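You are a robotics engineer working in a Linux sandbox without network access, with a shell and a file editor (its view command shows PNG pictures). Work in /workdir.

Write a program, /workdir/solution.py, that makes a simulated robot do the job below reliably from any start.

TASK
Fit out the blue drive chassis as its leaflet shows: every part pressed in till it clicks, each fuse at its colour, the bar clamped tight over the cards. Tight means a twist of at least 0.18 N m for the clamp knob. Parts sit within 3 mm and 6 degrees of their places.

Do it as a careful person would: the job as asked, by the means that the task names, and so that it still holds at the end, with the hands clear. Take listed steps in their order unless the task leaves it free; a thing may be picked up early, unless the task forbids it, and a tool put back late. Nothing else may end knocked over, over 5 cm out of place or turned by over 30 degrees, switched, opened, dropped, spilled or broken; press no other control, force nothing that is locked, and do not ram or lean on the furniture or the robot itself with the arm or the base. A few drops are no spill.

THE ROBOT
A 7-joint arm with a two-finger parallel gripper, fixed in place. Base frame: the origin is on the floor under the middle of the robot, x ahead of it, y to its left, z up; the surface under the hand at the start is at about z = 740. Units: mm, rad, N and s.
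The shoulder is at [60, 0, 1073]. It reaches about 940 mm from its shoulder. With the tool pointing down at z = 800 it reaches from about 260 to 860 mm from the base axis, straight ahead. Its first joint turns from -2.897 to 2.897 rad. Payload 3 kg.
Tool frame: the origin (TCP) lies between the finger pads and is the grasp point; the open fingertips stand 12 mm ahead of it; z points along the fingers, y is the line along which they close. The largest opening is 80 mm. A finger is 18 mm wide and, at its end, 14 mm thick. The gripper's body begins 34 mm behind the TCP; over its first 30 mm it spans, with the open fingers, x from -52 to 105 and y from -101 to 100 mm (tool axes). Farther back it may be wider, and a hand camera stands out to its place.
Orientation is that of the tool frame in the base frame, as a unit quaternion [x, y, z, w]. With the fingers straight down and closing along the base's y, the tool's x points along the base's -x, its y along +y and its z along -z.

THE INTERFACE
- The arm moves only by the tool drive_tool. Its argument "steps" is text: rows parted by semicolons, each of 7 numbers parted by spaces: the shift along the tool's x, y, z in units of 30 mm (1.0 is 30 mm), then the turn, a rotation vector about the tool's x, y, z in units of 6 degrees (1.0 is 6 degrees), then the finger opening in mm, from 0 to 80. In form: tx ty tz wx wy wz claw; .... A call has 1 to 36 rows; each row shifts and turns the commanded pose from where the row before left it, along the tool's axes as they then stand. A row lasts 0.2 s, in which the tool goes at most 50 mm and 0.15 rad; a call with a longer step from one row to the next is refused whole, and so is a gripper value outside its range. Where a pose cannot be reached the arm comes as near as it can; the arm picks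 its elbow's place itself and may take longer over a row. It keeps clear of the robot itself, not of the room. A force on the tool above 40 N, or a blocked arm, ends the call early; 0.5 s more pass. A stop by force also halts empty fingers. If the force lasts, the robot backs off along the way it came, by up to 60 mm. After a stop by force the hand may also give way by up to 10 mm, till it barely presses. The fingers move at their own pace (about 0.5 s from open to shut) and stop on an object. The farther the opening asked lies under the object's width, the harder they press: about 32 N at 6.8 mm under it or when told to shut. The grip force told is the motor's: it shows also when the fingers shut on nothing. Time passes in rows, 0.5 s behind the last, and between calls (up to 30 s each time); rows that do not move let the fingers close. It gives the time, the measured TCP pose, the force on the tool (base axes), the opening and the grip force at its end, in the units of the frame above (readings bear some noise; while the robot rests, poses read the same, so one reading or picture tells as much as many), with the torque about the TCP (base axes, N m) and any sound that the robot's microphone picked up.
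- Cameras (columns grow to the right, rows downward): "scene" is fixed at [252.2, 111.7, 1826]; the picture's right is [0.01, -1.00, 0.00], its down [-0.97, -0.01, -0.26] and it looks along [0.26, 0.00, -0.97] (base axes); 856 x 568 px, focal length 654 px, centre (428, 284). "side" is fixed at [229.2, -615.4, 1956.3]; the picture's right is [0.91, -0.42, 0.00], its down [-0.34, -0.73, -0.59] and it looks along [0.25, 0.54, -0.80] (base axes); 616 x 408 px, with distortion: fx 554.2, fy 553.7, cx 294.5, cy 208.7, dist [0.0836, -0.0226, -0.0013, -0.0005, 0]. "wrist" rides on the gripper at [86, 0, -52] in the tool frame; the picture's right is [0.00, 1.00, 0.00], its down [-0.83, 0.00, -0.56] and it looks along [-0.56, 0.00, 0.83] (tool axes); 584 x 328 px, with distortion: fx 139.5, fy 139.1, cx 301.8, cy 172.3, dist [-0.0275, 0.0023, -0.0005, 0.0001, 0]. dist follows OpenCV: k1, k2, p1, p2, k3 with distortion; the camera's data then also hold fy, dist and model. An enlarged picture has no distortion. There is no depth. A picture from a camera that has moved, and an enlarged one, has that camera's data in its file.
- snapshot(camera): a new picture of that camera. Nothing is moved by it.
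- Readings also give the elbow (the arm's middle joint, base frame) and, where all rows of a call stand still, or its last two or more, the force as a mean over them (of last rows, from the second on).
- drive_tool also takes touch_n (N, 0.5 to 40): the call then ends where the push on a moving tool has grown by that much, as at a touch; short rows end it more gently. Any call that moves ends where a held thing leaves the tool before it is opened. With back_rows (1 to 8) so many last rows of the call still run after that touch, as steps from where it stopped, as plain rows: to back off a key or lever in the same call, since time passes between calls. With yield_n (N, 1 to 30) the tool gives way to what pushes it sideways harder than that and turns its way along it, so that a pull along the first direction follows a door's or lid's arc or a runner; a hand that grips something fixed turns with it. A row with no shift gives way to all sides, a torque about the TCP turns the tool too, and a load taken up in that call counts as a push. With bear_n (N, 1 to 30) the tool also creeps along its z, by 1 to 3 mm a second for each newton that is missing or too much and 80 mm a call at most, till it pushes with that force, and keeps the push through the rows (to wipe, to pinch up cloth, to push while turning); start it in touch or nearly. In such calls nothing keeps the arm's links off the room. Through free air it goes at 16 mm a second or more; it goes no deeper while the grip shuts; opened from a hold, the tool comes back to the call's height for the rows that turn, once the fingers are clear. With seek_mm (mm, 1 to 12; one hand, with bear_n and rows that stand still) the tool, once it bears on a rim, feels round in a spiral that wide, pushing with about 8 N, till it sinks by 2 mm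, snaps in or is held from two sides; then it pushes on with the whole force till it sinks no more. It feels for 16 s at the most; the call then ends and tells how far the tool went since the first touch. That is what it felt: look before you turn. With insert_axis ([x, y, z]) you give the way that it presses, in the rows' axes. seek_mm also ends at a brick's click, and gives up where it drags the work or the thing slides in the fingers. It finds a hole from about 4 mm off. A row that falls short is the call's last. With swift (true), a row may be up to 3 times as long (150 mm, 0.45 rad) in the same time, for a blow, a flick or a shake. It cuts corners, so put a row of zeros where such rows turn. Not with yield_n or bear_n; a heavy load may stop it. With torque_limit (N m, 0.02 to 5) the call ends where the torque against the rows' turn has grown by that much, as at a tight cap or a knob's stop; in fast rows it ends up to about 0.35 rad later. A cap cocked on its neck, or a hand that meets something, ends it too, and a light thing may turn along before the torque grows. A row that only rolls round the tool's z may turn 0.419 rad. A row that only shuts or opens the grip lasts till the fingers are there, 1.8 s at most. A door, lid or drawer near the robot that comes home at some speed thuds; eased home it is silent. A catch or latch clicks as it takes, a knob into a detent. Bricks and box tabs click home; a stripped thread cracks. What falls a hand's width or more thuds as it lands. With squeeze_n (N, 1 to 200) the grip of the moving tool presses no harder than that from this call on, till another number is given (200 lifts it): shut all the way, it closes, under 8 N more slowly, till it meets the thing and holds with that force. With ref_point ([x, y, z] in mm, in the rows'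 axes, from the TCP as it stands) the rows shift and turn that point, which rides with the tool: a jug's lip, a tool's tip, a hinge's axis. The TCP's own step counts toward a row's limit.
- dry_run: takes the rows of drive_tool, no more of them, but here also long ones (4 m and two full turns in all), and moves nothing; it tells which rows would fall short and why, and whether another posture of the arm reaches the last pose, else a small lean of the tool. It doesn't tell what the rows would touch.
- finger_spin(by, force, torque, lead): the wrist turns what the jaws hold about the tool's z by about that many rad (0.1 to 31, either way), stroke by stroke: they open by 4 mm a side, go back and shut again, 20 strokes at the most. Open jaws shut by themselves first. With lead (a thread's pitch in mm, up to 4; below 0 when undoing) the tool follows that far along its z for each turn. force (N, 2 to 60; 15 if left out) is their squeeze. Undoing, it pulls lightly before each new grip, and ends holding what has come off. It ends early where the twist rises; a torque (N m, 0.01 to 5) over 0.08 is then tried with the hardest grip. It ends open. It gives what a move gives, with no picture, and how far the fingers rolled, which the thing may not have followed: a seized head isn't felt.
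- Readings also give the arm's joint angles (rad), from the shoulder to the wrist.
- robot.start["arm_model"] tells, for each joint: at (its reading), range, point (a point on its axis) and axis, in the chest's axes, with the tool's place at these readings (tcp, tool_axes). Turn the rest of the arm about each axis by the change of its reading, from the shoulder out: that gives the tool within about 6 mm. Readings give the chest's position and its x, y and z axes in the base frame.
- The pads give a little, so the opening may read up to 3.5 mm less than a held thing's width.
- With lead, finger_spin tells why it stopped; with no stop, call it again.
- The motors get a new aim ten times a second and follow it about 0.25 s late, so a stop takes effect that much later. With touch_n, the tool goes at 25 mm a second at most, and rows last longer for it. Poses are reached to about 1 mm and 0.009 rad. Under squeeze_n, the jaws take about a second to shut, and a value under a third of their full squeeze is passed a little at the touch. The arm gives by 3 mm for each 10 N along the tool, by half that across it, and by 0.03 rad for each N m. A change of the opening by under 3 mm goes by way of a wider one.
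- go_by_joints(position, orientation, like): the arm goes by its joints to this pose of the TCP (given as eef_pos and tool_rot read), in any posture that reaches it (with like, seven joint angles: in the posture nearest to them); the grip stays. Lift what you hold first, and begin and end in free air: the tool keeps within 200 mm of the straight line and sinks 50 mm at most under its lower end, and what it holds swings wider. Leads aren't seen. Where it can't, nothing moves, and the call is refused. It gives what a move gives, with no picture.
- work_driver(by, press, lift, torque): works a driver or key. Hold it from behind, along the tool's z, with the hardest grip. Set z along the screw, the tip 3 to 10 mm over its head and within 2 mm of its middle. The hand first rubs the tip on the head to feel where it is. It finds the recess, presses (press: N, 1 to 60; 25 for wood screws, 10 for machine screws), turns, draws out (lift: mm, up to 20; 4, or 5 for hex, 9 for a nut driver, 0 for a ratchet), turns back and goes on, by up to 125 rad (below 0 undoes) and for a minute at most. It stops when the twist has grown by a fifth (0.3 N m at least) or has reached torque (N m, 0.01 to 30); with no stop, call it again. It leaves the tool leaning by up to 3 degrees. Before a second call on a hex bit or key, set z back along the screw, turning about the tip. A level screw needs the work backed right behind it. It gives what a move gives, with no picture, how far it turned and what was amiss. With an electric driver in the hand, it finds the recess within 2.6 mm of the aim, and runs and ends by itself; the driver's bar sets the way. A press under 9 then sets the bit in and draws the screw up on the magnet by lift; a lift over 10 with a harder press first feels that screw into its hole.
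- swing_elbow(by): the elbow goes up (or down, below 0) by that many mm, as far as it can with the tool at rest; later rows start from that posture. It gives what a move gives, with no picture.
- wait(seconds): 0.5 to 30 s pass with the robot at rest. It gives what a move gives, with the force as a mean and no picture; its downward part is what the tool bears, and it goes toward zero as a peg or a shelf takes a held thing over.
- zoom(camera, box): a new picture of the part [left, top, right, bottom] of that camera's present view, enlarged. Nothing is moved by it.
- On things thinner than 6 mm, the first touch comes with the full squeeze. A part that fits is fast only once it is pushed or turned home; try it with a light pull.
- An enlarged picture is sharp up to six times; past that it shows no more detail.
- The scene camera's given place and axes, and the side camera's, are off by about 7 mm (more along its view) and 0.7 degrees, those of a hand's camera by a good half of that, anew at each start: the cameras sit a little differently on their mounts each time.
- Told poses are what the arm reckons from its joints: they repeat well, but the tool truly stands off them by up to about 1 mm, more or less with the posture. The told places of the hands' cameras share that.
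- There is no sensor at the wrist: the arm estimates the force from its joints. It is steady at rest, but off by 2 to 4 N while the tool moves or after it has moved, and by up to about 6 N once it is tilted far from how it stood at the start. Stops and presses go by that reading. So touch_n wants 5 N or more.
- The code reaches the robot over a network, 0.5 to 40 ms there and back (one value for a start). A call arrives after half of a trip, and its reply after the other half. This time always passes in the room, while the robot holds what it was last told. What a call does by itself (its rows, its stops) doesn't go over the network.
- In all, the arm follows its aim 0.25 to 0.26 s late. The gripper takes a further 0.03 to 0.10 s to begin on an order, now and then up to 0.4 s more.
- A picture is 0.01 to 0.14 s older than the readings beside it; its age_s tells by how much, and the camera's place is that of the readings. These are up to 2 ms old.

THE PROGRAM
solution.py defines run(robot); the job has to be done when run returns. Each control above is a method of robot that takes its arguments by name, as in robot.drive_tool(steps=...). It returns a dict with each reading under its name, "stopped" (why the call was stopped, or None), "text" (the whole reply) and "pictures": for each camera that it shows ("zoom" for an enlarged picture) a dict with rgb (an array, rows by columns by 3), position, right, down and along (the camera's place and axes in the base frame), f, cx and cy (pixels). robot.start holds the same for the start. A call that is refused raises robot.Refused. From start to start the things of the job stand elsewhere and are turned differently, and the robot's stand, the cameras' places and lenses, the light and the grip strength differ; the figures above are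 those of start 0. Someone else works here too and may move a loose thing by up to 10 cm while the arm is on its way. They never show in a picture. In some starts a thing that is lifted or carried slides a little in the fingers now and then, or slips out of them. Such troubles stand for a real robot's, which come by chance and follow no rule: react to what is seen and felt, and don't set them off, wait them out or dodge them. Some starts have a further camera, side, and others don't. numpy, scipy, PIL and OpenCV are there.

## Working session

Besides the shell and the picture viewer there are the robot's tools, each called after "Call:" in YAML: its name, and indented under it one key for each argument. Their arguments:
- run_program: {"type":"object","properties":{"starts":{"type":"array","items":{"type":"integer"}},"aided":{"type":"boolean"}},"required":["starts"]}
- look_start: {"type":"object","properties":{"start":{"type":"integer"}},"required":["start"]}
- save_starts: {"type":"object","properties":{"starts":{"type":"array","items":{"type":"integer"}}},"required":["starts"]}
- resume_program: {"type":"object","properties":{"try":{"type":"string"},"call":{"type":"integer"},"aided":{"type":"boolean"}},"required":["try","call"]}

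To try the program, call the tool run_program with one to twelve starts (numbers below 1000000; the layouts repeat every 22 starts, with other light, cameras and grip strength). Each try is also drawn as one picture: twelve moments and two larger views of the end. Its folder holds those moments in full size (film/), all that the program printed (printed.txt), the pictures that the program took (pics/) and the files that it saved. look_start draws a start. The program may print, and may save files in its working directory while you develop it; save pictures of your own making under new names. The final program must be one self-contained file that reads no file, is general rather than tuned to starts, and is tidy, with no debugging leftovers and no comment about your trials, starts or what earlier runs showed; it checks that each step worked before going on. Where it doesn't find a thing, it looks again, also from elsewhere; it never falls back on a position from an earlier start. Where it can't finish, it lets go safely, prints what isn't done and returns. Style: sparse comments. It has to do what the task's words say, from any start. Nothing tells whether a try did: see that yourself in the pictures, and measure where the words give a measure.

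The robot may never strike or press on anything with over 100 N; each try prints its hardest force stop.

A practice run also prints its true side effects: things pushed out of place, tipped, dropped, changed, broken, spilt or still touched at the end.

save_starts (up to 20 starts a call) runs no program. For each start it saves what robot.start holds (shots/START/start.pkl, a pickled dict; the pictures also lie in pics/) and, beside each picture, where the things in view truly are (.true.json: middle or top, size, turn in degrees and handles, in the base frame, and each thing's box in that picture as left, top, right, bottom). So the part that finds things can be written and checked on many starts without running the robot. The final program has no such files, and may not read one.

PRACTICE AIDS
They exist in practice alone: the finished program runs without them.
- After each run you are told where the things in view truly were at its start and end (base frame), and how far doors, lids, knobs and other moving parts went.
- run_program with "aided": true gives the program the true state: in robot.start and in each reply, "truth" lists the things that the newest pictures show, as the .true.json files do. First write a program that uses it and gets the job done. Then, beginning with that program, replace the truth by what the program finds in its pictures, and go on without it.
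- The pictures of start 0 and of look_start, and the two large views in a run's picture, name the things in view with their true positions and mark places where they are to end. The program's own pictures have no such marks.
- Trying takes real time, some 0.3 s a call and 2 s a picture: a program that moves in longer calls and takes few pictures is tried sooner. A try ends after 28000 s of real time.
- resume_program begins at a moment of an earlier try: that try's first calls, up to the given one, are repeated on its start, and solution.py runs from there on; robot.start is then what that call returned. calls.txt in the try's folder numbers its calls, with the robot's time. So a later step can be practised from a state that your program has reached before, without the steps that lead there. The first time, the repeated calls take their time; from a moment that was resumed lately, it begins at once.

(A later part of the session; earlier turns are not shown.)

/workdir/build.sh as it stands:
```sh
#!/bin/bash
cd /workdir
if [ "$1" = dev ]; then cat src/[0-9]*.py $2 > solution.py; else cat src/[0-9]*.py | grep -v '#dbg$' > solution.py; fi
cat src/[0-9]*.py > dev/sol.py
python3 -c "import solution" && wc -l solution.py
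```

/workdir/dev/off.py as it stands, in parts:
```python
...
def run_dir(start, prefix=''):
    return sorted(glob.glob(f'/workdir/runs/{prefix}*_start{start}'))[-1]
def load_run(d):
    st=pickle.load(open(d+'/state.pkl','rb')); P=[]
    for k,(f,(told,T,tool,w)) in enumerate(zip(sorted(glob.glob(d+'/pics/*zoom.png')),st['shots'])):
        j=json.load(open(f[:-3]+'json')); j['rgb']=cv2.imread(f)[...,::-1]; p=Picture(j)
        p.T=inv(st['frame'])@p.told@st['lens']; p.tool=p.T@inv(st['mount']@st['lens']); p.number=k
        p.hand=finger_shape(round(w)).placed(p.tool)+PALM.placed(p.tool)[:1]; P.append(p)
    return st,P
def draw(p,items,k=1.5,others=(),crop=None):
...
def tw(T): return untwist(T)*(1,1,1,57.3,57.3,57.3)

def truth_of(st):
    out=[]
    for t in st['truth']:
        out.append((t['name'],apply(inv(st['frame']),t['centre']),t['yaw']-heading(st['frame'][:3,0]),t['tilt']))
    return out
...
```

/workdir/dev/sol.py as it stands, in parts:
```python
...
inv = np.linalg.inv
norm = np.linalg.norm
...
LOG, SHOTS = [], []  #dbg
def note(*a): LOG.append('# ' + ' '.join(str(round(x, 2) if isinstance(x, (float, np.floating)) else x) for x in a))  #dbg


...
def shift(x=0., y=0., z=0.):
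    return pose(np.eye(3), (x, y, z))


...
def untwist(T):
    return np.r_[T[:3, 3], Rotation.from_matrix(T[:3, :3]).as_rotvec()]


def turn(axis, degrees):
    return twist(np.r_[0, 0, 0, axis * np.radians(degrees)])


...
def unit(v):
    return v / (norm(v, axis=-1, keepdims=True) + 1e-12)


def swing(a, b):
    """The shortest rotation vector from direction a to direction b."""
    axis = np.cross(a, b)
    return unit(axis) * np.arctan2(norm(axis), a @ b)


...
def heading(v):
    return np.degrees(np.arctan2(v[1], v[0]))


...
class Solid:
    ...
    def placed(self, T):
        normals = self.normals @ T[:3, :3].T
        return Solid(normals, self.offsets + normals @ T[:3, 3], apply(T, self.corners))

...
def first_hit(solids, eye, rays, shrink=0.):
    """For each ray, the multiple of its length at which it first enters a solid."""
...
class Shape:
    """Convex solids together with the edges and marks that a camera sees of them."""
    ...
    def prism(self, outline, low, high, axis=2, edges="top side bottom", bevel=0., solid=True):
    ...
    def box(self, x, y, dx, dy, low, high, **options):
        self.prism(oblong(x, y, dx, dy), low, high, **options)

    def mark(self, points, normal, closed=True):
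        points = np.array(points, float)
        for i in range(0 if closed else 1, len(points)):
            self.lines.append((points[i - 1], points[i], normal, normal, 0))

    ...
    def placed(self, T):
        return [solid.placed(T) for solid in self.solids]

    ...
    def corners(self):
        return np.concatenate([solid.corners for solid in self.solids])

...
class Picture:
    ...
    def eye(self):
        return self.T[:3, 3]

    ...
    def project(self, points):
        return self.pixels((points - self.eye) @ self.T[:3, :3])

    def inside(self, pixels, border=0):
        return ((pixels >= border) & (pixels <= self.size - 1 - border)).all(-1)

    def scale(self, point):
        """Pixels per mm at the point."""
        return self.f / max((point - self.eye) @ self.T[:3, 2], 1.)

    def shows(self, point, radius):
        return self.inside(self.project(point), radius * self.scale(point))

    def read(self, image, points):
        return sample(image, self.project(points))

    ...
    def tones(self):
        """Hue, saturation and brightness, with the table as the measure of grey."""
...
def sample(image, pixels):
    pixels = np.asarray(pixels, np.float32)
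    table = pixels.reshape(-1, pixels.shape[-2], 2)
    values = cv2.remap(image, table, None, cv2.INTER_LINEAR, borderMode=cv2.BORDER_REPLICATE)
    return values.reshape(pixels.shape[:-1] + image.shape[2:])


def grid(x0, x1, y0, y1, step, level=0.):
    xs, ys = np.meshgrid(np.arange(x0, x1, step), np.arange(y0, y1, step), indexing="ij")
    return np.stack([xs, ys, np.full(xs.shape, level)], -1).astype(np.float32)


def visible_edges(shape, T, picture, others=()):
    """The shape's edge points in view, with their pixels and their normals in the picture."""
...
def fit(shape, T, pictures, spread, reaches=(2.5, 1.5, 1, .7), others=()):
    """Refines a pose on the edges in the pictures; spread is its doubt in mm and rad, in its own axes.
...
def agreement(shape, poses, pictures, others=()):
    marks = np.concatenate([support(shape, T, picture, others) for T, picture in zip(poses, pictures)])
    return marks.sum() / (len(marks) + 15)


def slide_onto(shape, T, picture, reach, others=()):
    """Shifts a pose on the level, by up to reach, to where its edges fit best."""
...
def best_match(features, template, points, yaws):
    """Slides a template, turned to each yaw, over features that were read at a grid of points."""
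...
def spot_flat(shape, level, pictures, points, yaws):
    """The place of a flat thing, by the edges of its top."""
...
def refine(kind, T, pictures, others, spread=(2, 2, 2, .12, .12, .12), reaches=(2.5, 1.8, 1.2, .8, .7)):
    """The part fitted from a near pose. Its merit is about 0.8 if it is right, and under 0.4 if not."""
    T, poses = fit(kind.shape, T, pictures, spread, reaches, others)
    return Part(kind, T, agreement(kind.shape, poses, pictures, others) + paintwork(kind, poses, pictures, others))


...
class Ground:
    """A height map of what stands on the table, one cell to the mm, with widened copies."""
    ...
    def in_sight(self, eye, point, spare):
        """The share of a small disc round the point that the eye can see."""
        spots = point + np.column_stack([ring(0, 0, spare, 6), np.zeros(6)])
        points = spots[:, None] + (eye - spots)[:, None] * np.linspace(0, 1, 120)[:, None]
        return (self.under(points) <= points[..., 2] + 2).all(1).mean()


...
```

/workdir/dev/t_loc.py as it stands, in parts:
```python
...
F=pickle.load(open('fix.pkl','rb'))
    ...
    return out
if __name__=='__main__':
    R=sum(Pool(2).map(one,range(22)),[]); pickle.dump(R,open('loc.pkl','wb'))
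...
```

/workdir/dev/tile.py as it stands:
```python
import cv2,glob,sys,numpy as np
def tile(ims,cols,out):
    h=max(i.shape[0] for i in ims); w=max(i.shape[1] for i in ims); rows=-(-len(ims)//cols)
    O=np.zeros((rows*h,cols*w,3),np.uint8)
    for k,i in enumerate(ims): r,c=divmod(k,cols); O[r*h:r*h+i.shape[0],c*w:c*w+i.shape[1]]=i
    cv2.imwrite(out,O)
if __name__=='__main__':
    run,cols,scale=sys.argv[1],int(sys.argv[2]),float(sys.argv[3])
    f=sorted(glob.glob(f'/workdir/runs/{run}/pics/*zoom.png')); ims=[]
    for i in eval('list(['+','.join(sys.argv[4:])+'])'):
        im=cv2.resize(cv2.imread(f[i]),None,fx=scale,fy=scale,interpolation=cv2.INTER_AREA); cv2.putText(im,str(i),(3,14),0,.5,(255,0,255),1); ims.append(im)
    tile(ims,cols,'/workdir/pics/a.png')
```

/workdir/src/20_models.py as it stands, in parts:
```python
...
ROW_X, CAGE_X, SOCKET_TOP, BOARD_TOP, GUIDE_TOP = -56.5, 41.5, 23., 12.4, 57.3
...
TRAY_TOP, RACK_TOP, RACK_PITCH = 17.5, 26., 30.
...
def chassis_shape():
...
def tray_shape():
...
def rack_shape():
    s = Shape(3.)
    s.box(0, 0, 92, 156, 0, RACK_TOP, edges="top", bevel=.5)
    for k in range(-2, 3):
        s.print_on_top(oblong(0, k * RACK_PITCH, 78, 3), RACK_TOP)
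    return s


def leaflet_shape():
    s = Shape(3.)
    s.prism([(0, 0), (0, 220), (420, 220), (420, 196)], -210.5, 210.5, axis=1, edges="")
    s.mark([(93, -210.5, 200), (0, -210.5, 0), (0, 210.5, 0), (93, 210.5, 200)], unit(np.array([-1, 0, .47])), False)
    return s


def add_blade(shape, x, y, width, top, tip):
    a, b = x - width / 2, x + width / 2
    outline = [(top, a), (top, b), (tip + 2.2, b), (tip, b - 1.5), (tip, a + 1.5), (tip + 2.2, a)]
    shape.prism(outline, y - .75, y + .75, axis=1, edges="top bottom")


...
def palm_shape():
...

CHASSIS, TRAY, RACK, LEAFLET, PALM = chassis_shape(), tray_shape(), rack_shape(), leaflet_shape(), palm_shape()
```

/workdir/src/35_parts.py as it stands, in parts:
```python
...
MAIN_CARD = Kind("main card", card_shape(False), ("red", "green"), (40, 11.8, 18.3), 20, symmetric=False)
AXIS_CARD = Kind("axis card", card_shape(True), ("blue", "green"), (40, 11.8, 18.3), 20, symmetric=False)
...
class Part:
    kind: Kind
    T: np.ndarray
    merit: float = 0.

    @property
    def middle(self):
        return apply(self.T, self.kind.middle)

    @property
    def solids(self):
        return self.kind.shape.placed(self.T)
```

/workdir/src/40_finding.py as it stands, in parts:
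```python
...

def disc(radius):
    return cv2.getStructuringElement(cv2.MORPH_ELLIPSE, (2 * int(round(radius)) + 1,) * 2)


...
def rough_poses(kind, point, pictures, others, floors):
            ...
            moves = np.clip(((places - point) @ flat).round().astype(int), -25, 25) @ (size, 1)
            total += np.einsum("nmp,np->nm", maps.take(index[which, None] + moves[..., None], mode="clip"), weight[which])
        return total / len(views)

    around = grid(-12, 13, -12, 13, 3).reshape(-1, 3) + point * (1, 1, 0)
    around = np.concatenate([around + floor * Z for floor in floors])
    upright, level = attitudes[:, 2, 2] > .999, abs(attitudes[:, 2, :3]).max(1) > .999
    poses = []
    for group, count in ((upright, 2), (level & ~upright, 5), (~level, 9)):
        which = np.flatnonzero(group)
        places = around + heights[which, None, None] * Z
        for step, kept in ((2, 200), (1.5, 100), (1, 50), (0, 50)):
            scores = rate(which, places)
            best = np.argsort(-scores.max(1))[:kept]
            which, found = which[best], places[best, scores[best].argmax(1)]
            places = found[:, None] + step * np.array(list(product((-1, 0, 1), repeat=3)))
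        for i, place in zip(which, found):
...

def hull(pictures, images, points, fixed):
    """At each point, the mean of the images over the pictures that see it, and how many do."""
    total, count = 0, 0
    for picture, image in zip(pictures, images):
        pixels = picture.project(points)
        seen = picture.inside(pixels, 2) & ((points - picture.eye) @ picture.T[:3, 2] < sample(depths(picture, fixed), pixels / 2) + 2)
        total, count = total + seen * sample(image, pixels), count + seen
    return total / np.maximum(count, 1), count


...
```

View /workdir/pics/a.png

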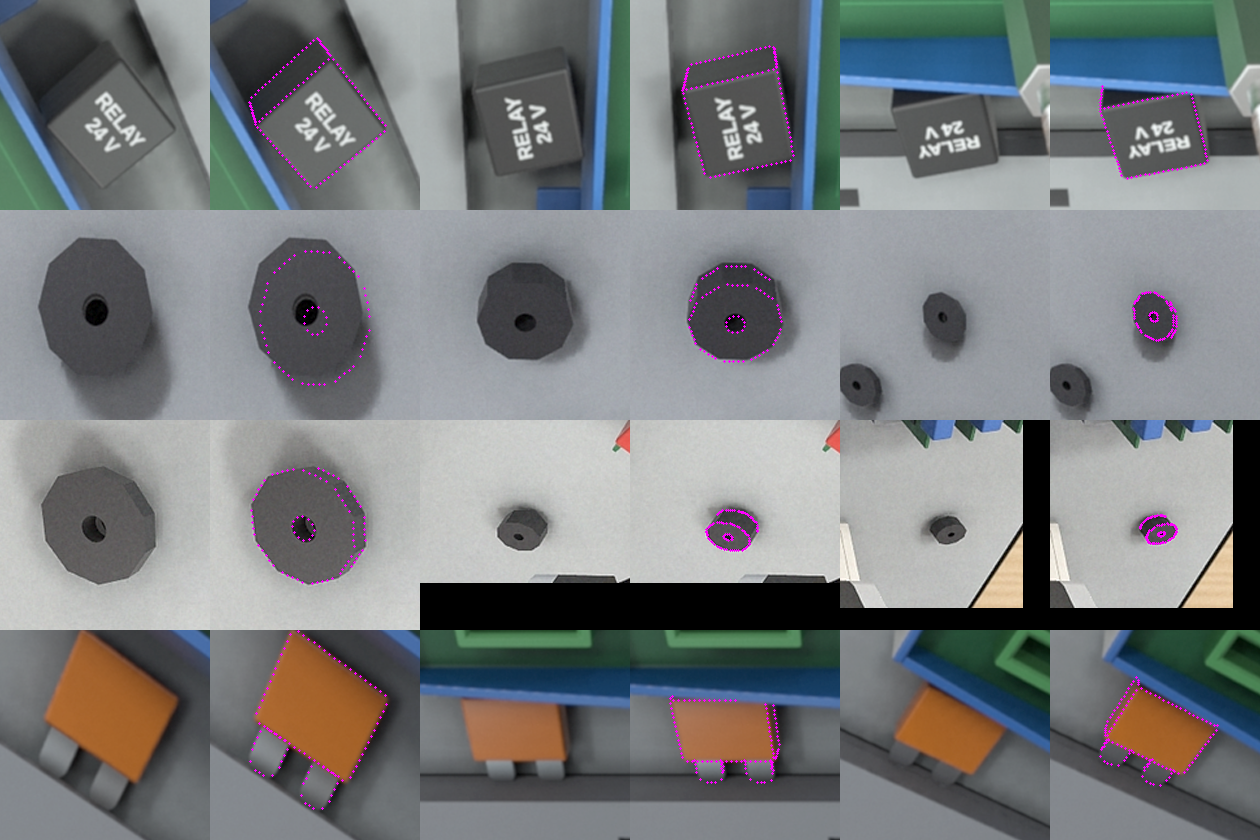

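```bash
cd /workdir && python3 - <<'E'
s=open('src/40_finding.py').read()
a=s.index('def hull(')
s=s[:a]+'''def depth_image(picture, solids):
    """For each pixel, the distance along the view to the nearest solid."""
    pixels = grid(.5, picture.size[0], .5, picture.size[1], 2)[..., :2].swapaxes(0, 1)
    rays = np.dstack([(pixels - picture.centre) / picture.f, np.ones(pixels.shape[:2])]) @ picture.T[:3, :3].T
    depth = np.minimum(first_hit([*solids, *picture.hand], picture.eye, rays.reshape(-1, 3)), FAR)
    return cv2.resize(depth.reshape(pixels.shape[:2]).astype(np.float32), picture.size, interpolation=cv2.INTER_NEAREST)


def hull(pictures, images, depths, points):
    """At each point, the mean of the images over the pictures that see it, and how many do."""
    total, count = 0, 0
    for picture, image, depth in zip(pictures, images, depths):
        pixels = picture.project(points)
        seen = picture.inside(pixels, 2) & ((points - picture.eye) @ picture.T[:3, 2] < sample(depth, pixels) + 2)
        total, count = total + seen * sample(image, pixels), count + seen
    return total / np.maximum(count, 1), count


def blobs(colour, pictures, depths, area, levels):
    """Part-sized patches of a colour that the pictures agree on, as (strength, point), the best first."""
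    images = []
    for picture in pictures:
        mask = picture.mask(colour)
        closed = cv2.morphologyEx(mask, cv2.MORPH_CLOSE, disc(3 * picture.f / picture.eye[2]))
        lettering = np.clip(closed - mask - .4, 0, 1) * (picture.tones[2] > .8) * (colour == "dark")
        images.append(closed + 2 * cv2.GaussianBlur(lettering, (0, 0), 2))
    layers = []
    for level in levels:
        mean, count = hull(pictures, images, depths, area + level * Z)
        layers.append(cv2.GaussianBlur((mean ** 2 * np.minimum(count, 2) / 2).astype(np.float32), (0, 0), 1.7))
    layers = np.array(layers)
    flat = ndimage.gaussian_filter(layers.max(0) + layers.mean(0), 1) / 2
    strength, found = flat - 1.2 * ndimage.gaussian_filter(flat, 9), []
    while strength.max() > .1:
        i, j = np.unravel_index(strength.argmax(), strength.shape)
        found.append((strength[i, j], area[i, j] + Z * np.average(levels, weights=layers[:, i, j] ** 2)))
        strength[norm(area - area[i, j], axis=2) < 17] = 0
    return found


def clutter_map(pictures, solids):
    """Heights of what is neither bare table nor one of the solids; what no picture shows counts too."""
    area = grid(*np.column_stack([Ground.CORNER, Ground.CORNER + Ground.SIZE]).ravel() + 1.5, 4)
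    images, depths = [], []
    for picture in pictures:
        _, saturation, value = picture.tones
        foreign = (saturation > .13) | (value < .4)
        images.append(cv2.dilate(cv2.morphologyEx(foreign.astype(np.float32), cv2.MORPH_OPEN, disc(1)), disc(1)))
        explained = cv2.erode(depth_image(picture, solids), disc(4 * picture.f / picture.eye[2]))
        depths.append(np.where(explained < FAR, 0, FAR).astype(np.float32))
    heights = np.zeros(area.shape[:2], np.float32)
    for level in range(2, 50, 5):
        mean, count = hull(pictures, images, depths, area + level * Z)
        heights[(mean > .8) & (count > 1)] = level + 4
    shown = sum(picture.inside(picture.project(area)) for picture in pictures)
    heights[shown < 2] = 55
    return cv2.resize(heights, Ground.SIZE[::-1], interpolation=cv2.INTER_NEAREST)


'''
s=s.replace('''def disc(radius)''','''FAR = 2000.


def disc(radius)''')
s=s.replace("((upright, 2), (level & ~upright, 5), (~level, 9))","((upright, 3), (level & ~upright, 6), (~level, 10))")
open('src/40_finding.py','w').write(s)
s=open('src/20_models.py').read()
s=s.replace('''def add_blade(''','''def rests_shape():
    s = Shape()
    for x in (-80, 80):
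        s.box(x, 0, 11, 37, -20, -8)
    return s


def add_blade(''')
s=s.replace("CHASSIS, TRAY, RACK, LEAFLET, PALM = chassis_shape(), tray_shape(), rack_shape(), leaflet_shape(), palm_shape()","CHASSIS, TRAY, RACK = chassis_shape(), tray_shape(), rack_shape()\nLEAFLET, RESTS, PALM = leaflet_shape(), rests_shape(), palm_shape()")
open('src/20_models.py','w').write(s)
E
./build.sh dev >/dev/null; cd dev; export OMP_NUM_THREADS=1 OPENBLAS_NUM_THREADS=1; python3 - <<'E'
from t_loc import *
ims=[]
for s in range(22):
    st,P=load_run(run_dir(s,'01[123]')); Q=P[:15]
    def ag(T): return agreement(LEAFLET,[T]*len(Q),Q,CHASSIS.solids)
    C=[slide_onto(LEAFLET,shift(130,y,0),p,30) for p in Q[9:11] for y in (-620,-660,-700,-740)]
    L=max(C,key=ag); L,ps=fit(LEAFLET,L,Q,(5,5,.3,.003,.05,.03),(4,3,2,1.5,1))
    print(s,tw(L)[[0,1,4,5]],round(agreement(LEAFLET,ps,Q),2),end=' | ')
    if s in (3,9,16,21,5,8): ims.append(draw(P[10],[(LEAFLET,L),(LEAFLET,F[s]['leaflet'])],.9))
tile(ims,3,'../pics/a.png')
E
```

```text
0 [ 130.18 -717.34    4.8     0.09] 0.86 | 1 [ 130.49 -717.91    5.06   -0.01] 0.86 | 2 [ 129.49 -718.98    4.57   -0.03] 0.87 | 3 [ 131.28 -716.89    4.82    0.14] 0.88 | 4 [ 130.51 -718.76    4.55    0.08] 0.88 | 5 [ 129.42 -740.24   -0.01   -0.21] 0.49 | 6 [ 128.84 -718.12    4.65   -0.11] 0.86 | 7 [ 130.55 -716.28    4.42    0.05] 0.8 | 8 [ 128.96 -718.67    4.83   -0.11] 0.86 | 9 [ 131.63 -715.94    1.79    0.02] 0.75 | 10 [ 131.62 -716.66    4.68    0.08] 0.87 | 11 [ 130.64 -717.59    4.42    0.07] 0.86 | 12 [ 131.05 -717.76    5.08    0.  ] 0.86 | 13 [ 130.04 -716.98    3.39   -0.12] 0.9 | 14 [ 128.58 -718.12    4.66   -0.05] 0.83 | 15 [ 134.19 -716.33    3.21    0.21] 0.78 | 16 [ 130.59 -711.69    0.08    0.  ] 0.61 | 17 [ 131.97 -712.86    1.05    0.18]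 0.61 | 18 [ 131.08 -717.06    1.61   -0.01] 0.86 | 19 [ 131.25 -717.4     5.05   -0.13] 0.88 | 20 [ 130.05 -717.22    4.74    0.04] 0.88 | 21 [ 133.28 -716.25    0.06    0.03] 0.69 | 
```

View /workdir/pics/a.png

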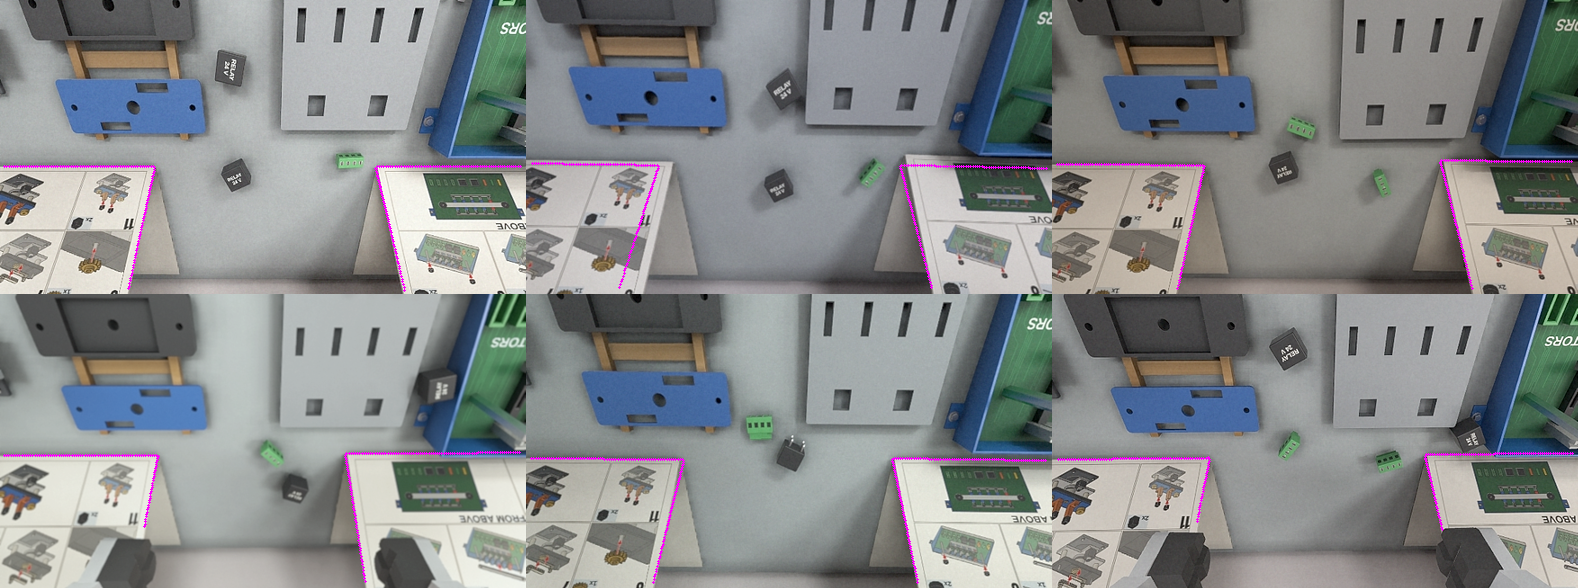

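```bash
cd /workdir && python3 - <<'E'
s=open('src/20_models.py').read()
s=s.replace("""s.prism([(0, 0), (0, 220), (420, 220), (420, 196)], -210.5, 210.5, axis=1, edges="")
    s.mark([(93, -210.5, 200), (0, -210.5, 0), (0, 210.5, 0), (93, 210.5, 200)], unit(np.array([-1, 0, .47])), False)""",
"""s.prism([(0, 0), (0, 250), (420, 250), (420, 242)], -210.5, 210.5, axis=1, edges="")
    s.mark([(115, -210.5, 200), (0, -210.5, 0), (0, 210.5, 0), (115, 210.5, 200)], unit(np.array([-1, 0, .58])), False)""")
s=s.replace('''def add_blade(''','''def wall_shape():
    s = Shape()
    s.box(400, 0, 180, 1500, 0, 900)
    return s


def add_blade(''')
s=s.replace("LEAFLET, RESTS, PALM = leaflet_shape(), rests_shape(), palm_shape()","LEAFLET, RESTS, WALL, PALM = leaflet_shape(), rests_shape(), wall_shape(), palm_shape()")
open('src/20_models.py','w').write(s)
s=open('src/35_parts.py').read()
s=s.replace('''    merit: float = 0.

''','''    merit: float = 0.
    fitted: bool = False
    doubted: bool = False

''')
open('src/35_parts.py','w').write(s)
E
cat > src/55_scene.py <<'E'
# ---------------------------------------------------------------- what is known of the table

class Scene:
    """Fixtures, parts and clutter. Until they have been seen, generous bounds stand for them."""

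    def __init__(self):
        self.fixtures = {"chassis": (CHASSIS, np.eye(4)), "wall": (WALL, np.eye(4)),
                         "leaflet": (LEAFLET, shift(100)), "other leaflet": (LEAFLET, shift(100, -690))}
        self.parts, self.pictures = [], []
        self.clutter = np.full(Ground.SIZE, 95, np.float32)
        self.grounds = {}

    def place_of(self, name):
        return self.fixtures[name][1] if name in self.fixtures else None

    def solids(self, *without):
        things = [*self.fixtures.values(), *((p.kind.shape, p.T) for p in self.parts if p not in without)]
        return [solid for shape, T in things for solid in shape.placed(T)]

    def around(self, point, *without, radius=170):
        """The solids that may hide something at the point."""
        return [solid for solid in self.solids(*without) if solid.outside(point) < radius]

    def ground(self, *without):
        solids = self.solids(*without)
        key = (sum(solid.corners.sum() for solid in solids), len(solids), self.clutter.sum())
        if key not in self.grounds:
            self.grounds = dict([*self.grounds.items()][-2:] + [(key, Ground(solids, self.clutter))])
        return self.grounds[key]

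    def floors(self, kind, point):
        """The levels at which a part near the point may rest."""
        floors = [0]
        for name, level in (("tray", TRAY_TOP), ("rack", RACK_TOP), ("chassis", BOARD_TOP)):
            if name in self.fixtures:
                shape, T = self.fixtures[name]
                outside = min(solid.outside(point * (1, 1, 0) + 3 * Z) for solid in shape.placed(T))
                if outside < (-2 if name == "chassis" else 8):
                    floors += [level, SOCKET_TOP if name == "chassis" else level - kind.sink]
        return floors

    def views(self, point, least_scale=0., most=3):
        """The closest pictures that show a point from different sides."""
        ground, chosen = self.ground(*(p for p in self.parts if norm(p.middle - point) < 15)), []
        for picture in sorted(self.pictures, key=lambda p: -p.scale(point)):
            if len(chosen) < most and picture.scale(point) >= least_scale and picture.shows(point, 20):
                sides = [norm(swing(unit(picture.eye - point), unit(other.eye - point))) for other in chosen]
                open_view = first_hit(picture.hand, picture.eye, (point - picture.eye)[None])[0] > 1
                if min(sides, default=1) > .22 and open_view and ground.in_sight(picture.eye, point + 4 * Z, 8) > .3:
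                    chosen.append(picture)
        return chosen

    def find_fixtures(self):
        pictures, walls = self.pictures, CHASSIS.solids
        self.clutter = np.zeros(Ground.SIZE, np.float32)

        def settle_on(name, shape, guesses, least):
            T = max(guesses, key=lambda T: agreement(shape, [T] * len(pictures), pictures, walls))
            T, poses = fit(shape, T, pictures, (4, 4, .5, .003, .003, .03), (4, 3, 2, 1.5, 1), walls)
            note(name, untwist(T) * (1, 1, 1, 57, 57, 57), agreement(shape, poses, pictures, walls))  #dbg
            if agreement(shape, poses, pictures, walls) > least:
                self.fixtures[name] = (shape, T)

        for name, ys in (("leaflet", (-30, 30)), ("other leaflet", (-750, -690))):
            seeing = [p for p in pictures if len(visible_edges(LEAFLET, shift(125, ys[1]), p, walls)[0]) > 60]
            guesses = [slide_onto(LEAFLET, shift(125, y), p, 35, walls) for p in seeing for y in ys]
            settle_on(name, LEAFLET, guesses + [shift(125, ys[1])], .45)
        tray = spot_flat(TRAY, TRAY_TOP, pictures, grid(-260, 240, -520, 420, 2), range(0, 360, 3))
        settle_on("tray", TRAY, [tray], .4)

    def find_cards(self):
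        """Finds the rack by its row of card handles, and the cards in it."""
        pictures, area = self.pictures, grid(-400, 290, -520, 440, 2)
        depths = [depth_image(picture, self.solids()) for picture in pictures]
        handles = hull(pictures, [p.mask("red", "blue") for p in pictures], depths, area + 82 * Z)[0] ** 3

        def template(yaw, step):
            x, y, _ = np.moveaxis(grid(-90, 91, -90, 91, step) @ turn(Z, yaw)[:3, :3], -1, 0)
            return (abs(x) < 20) * (abs(y) < 70) * (abs((y + 15) % RACK_PITCH - 15) < 6) - .3 * (abs(x) < 32) * (abs(y) < 80)

        _, rack = best_match(handles.astype(np.float32), template, area, range(-90, 90, 2))
        return rack

    def candidates(self, colour, near=None, radius=150):
        """Points at which a part of this colour may lie."""
        area = grid(-420, 280, -520, 440, 3) if near is None else grid(-radius, radius, -radius, radius, 3) + near * (1, 1, 0)
        solids = self.solids()
        depths = [depth_image(picture, solids) for picture in self.pictures]
        found = blobs(colour, self.pictures, depths, area.astype(np.float32), (4, 11, 18, 25, 32, 39))
        return [(strength, point) for strength, point in found if min(s.outside(point) for s in solids) > -1]


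E
./build.sh dev >/dev/null; cd dev; export OMP_NUM_THREADS=1 OPENBLAS_NUM_THREADS=1; cat > t_fix.py <<'E'
from off import *
from multiprocessing import Pool
def one(s):
    st,P=load_run(run_dir(s,'01[123]')); sc=Scene(); sc.pictures=P[:15]; LOG.clear(); t=time.time()
    sc.find_fixtures(); R=sc.find_cards()
    tc=[x for x in truth_of(st) if 'main' in x[0]][0]
    out=f"{s} {' '.join(LOG)} rack {R[:2,3]-tc[1][:2]} {(heading(R[:3,1])-tc[2]+90)%180-90:.1f} t{time.time()-t:.1f}"
    cards=[Part(AXIS_CARD if k else MAIN_CARD,R@shift(0,30*k,90)) for k in range(-2,3)]
    Q=P[:15]+P[-6:]
    o=[]
    for flip in (0,180):
        m=[]
        for c in cards:
            oth=RACK.placed(R)+[x for d in cards if d is not c for x in d.solids]
            sc.pictures=P; V=sc.views(c.middle)
            r=refine(c.kind,c.T@turn(Z,flip),V,oth,(3,2,1,.04,.01,.04)); m.append(r.merit)
            if not flip: o.append(tw(inv(R)@r.T)[[0,1,2,3,5]].round(1))
        out+=f" {np.array(m)}"
    return out,o
if __name__=='__main__':
    import re
    for k,(out,o) in enumerate(Pool(2).map(one,range(22))):
        print(re.sub(r' +',' ',out))
        if k<3: print(np.array(o))
E
python3 t_fix.py | sed -E 's/\[ ?([-0-9.]+ [-0-9.]+) [-0-9.]+ [-0-9.]+ [-0-9.]+ ([-0-9.]+) ?\]/[\1 \2]/g; s/leaflet//g'
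```

```text
0 #  [125.29 -0.26 -0.03] 0.81 # other  [130.16 -717.48 0.05] 0.86 # tray [-26.88 -265.12 -0.03] 0.77 rack [ 0.28 -2.24] 0.1 t3.0 [0.76 0.74 0.71 0.68 0.66] [0.76 0.72 0.71 0.68 0.67]
[[ -1.  -60.5  89.9   2.1   0.1]
 [ -1.  -30.6  89.9   2.2   0.1]
 [ -1.    0.2  89.9   1.5   0.3]
 [ -0.9  29.3  90.    2.3   0.2]
 [ -1.1  59.5  89.5   2.7   0.1]]
1 #  [130.63 0.36 -0.05] 0.84 # other  [130.28 -717.93 -0.08] 0.85 # tray [-2.83 -259.28 -3.5] 0.87 rack [ 0.77 -1.54] 0.1 t2.8 [0.79 0.79 0.81 0.75 0.69] [0.76 0.76 0.81 0.75 0.71]
[[ -0.9 -61.3  89.9   2.   -0.5]
 [ -0.6 -31.3  89.9   2.   -0.4]
 [ -0.6  -0.3  89.8   1.3  -0.4]
 [ -0.4  29.   89.8   2.   -0.4]
 [ -0.   58.9  89.8   2.1  -0.4]]
2 #  [129.7 -0.8 -0.11] 0.8 # other  [129.38 -719.34 -0.12] 0.88 # tray [-27.96 -266. -0.04] 0.77 rack [0.4 1.28] -1.5 t2.7 [0.78 0.73 0.72 0.7 0.69] [0.77 0.72 0.72 0.7 0.69]
[[  1.7 -61.6  89.7   2.1   1.5]
 [  1.  -31.6  89.6   2.2   1.7]
 [  0.1  -1.2  90.    2.4   1.6]
 [ -0.7  28.4  89.7   2.5   1.6]
 [ -1.3  58.6  89.2   2.6   1.5]]
3 #  [130.55 0.8 0.04] 0.89 # other  [131.28 -717.07 0.12] 0.88 # tray [-26.48 -265.11 0.04] 0.82 rack [-0.11 -0.17] 0.0 t3.0 [0.79 0.85 0.85 0.87 0.81] [0.75 0.75 0.85 0.83 0.81]
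4 #  [122.89 -34.01 0.16] 0.8 # other  [130.42 -718.99 0.05] 0.88 # tray [-27.38 -265.98 0.06] 0.76 rack [ 1.22 -0.28] 1.3 t2.8 [0.73 0.73 0.72 0.69 0.72] [0.72 0.71 0.72 0.68 0.72]
5 #  [120.44 -6.64 -0.02] 0.6 # other  [125.01 -720.22 -0.11] 0.84 # tray [-28.08 -267.26 -0.14] 0.7 rack [-3.28 2.04] 0.9 t2.9 [0.44 0.55 0.63 0.33 0.32] [0.75 0.51 0.63 0.32 0.28]
6 #  [130.32 -0.99 -0.13] 0.87 # other  [128.95 -718.4 -0.13] 0.87 # tray [-18.62 -276.97 -4.] 0.75 rack [-2.91 -1.47] 0.1 t2.8 [0.74 0.69 0.65 0.75 0.71] [0.69 0.62 0.65 0.69 0.67]
7 #  [124.44 -0.32 0.09] 0.78 # other  [130.36 -716.67 -0.03] 0.83 # tray [-27.01 -264.91 0.05] 0.75 rack [-1.75 0.55] -0.9 t2.9 [0.64 0.76 0.68 0.67 0.62] [0.7 0.74 0.68 0.66 0.64]
8 #  [121.91 15.52 -0.3] 0.85 # other  [129.03 -718.9 -0.12] 0.87 # tray [-15.97 -257.12 0.8] 0.78 rack [-0.56 -0.29] 0.3 t2.7 [0.77 0.83 0.77 0.7 0.69] [0.71 0.78 0.77 0.68 0.69]
9 #  [130.16 -37.19 0.1] 0.72 # other  [131.59 -716.99 0.04] 0.77 # tray [-27.25 -264.78 0.04] 0.73 rack [-0.3 -0.25] 1.0 t2.8 [0.77 0.66 0.68 0.59 0.66] [0.76 0.66 0.68 0.59 0.65]
10 #  [121.06 -12.87 -0.28] 0.68 # other  [131.61 -716.89 0.07] 0.88 # tray [-38.38 -267.29 -1.5] 0.74 rack [ 0.04 -4.42] -0.0 t2.9 [0.65 0.72 0.64 0.65 0.51] [0.68 0.71 0.64 0.63 0.58]
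11 #  [130.85 -0.1 -0.13] 0.85 # other  [130.54 -717.98 0.03] 0.87 # tray [-40.62 -266.33 -1.2] 0.77 rack [-2.75 -2.16] -2.8 t2.8 [0.35 0.44 0.78 0.76 0.71] [0.24 0.38 0.78 0.73 0.67]
12 #  [131.44 0.78 -0.14] 0.86 # other  [131.09 -717.81 0.01] 0.84 # tray [-26.69 -265.07 -0.02] 0.84 rack [-0.49 -2.39] 3.1 t2.5 [0.75 0.78 0.74 0.68 0.75] [0.73 0.77 0.74 0.66 0.68]
13 #  [121.86 -38.06 -0.41] 0.82 # other  [129.93 -717.43 -0.1] 0.92 # tray [-27.04 -265.06 -0.04] 0.76 rack [-0.72 1.47] -0.9 t2.6 [0.13 0.04 0.25 0.07 0.21] [0.16 0.03 0.25 0.08 0.16]
14 #  [122.31 15.34 -0.22] 0.76 # other  [128.73 -718.26 0.05] 0.84 # tray [-27.72 -265.62 -0.06] 0.8 rack [ 0.1 -2.34] -0.8 t2.6 [0.78 0.8 0.81 0.83 0.83] [0.76 0.74 0.81 0.75 0.79]
15 #  [131.74 0.96 0.01] 0.82 # other  [133.98 -717.13 0.23] 0.82 # tray [-25.91 -264.77 0.06] 0.79 rack [ 0.29 -0.69] -1.1 t2.5 [0.8 0.86 0.82 0.75 0.71] [0.77 0.79 0.82 0.71 0.72]
16 #  [127.06 -10.36 -0.26] 0.84 # other  [130.61 -717.26 0.03] 0.86 # tray [-27.08 -265.12 0.] 0.77 rack [-2.89 -2.79] -0.9 t2.6 [0.79 0.78 0.72 0.83 0.77] [0.78 0.76 0.72 0.78 0.76]
17 #  [128.91 15.69 -0.17] 0.85 # other  [131.94 -716.25 0.2] 0.76 # tray [-26.47 -264.85 0.09] 0.79 rack [0.18 0.7 ] -0.0 t2.7 [0.79 0.83 0.88 0.77 0.73] [0.74 0.8 0.88 0.74 0.74]
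18 #  [131.71 0.15 -0.09] 0.8 # other  [131.05 -717.8 0.] 0.88 # tray [-27.02 -264.95 -0.05] 0.75 rack [ 2.13 -0.8 ] 0.2 t2.6 [0.82 0.78 0.77 0.71 0.76] [0.81 0.76 0.77 0.71 0.76]
19 #  [127.34 -16.7 0.06] 0.82 # other  [131.29 -717.44 -0.12] 0.88 # tray [-26.57 -264.9 -0.02] 0.75 rack [1.79 0.23] -2.1 t2.5 [0.81 0.83 0.74 0.74 0.71] [0.78 0.74 0.74 0.71 0.72]
20 #  [117.64 -14.13 0.04] 0.81 # other  [130.01 -717.42 0.03] 0.89 # tray [-27.5 -264.94 0.01] 0.79 rack [-1.76 0.12] 0.2 t2.5 [0.75 0.86 0.68 0.72 0.7 ] [0.71 0.79 0.68 0.67 0.71]
21 #  [131.75 -0.42 0.03] 0.8 # other  [133.31 -717.32 0.] 0.71 # tray [-26.88 -264.82 0.05] 0.83 rack [-0.73 -2.1 ] 0.1 t2.5 [0.79 0.78 0.81 0.83 0.84] [0.75 0.75 0.81 0.79 0.8 ]
```

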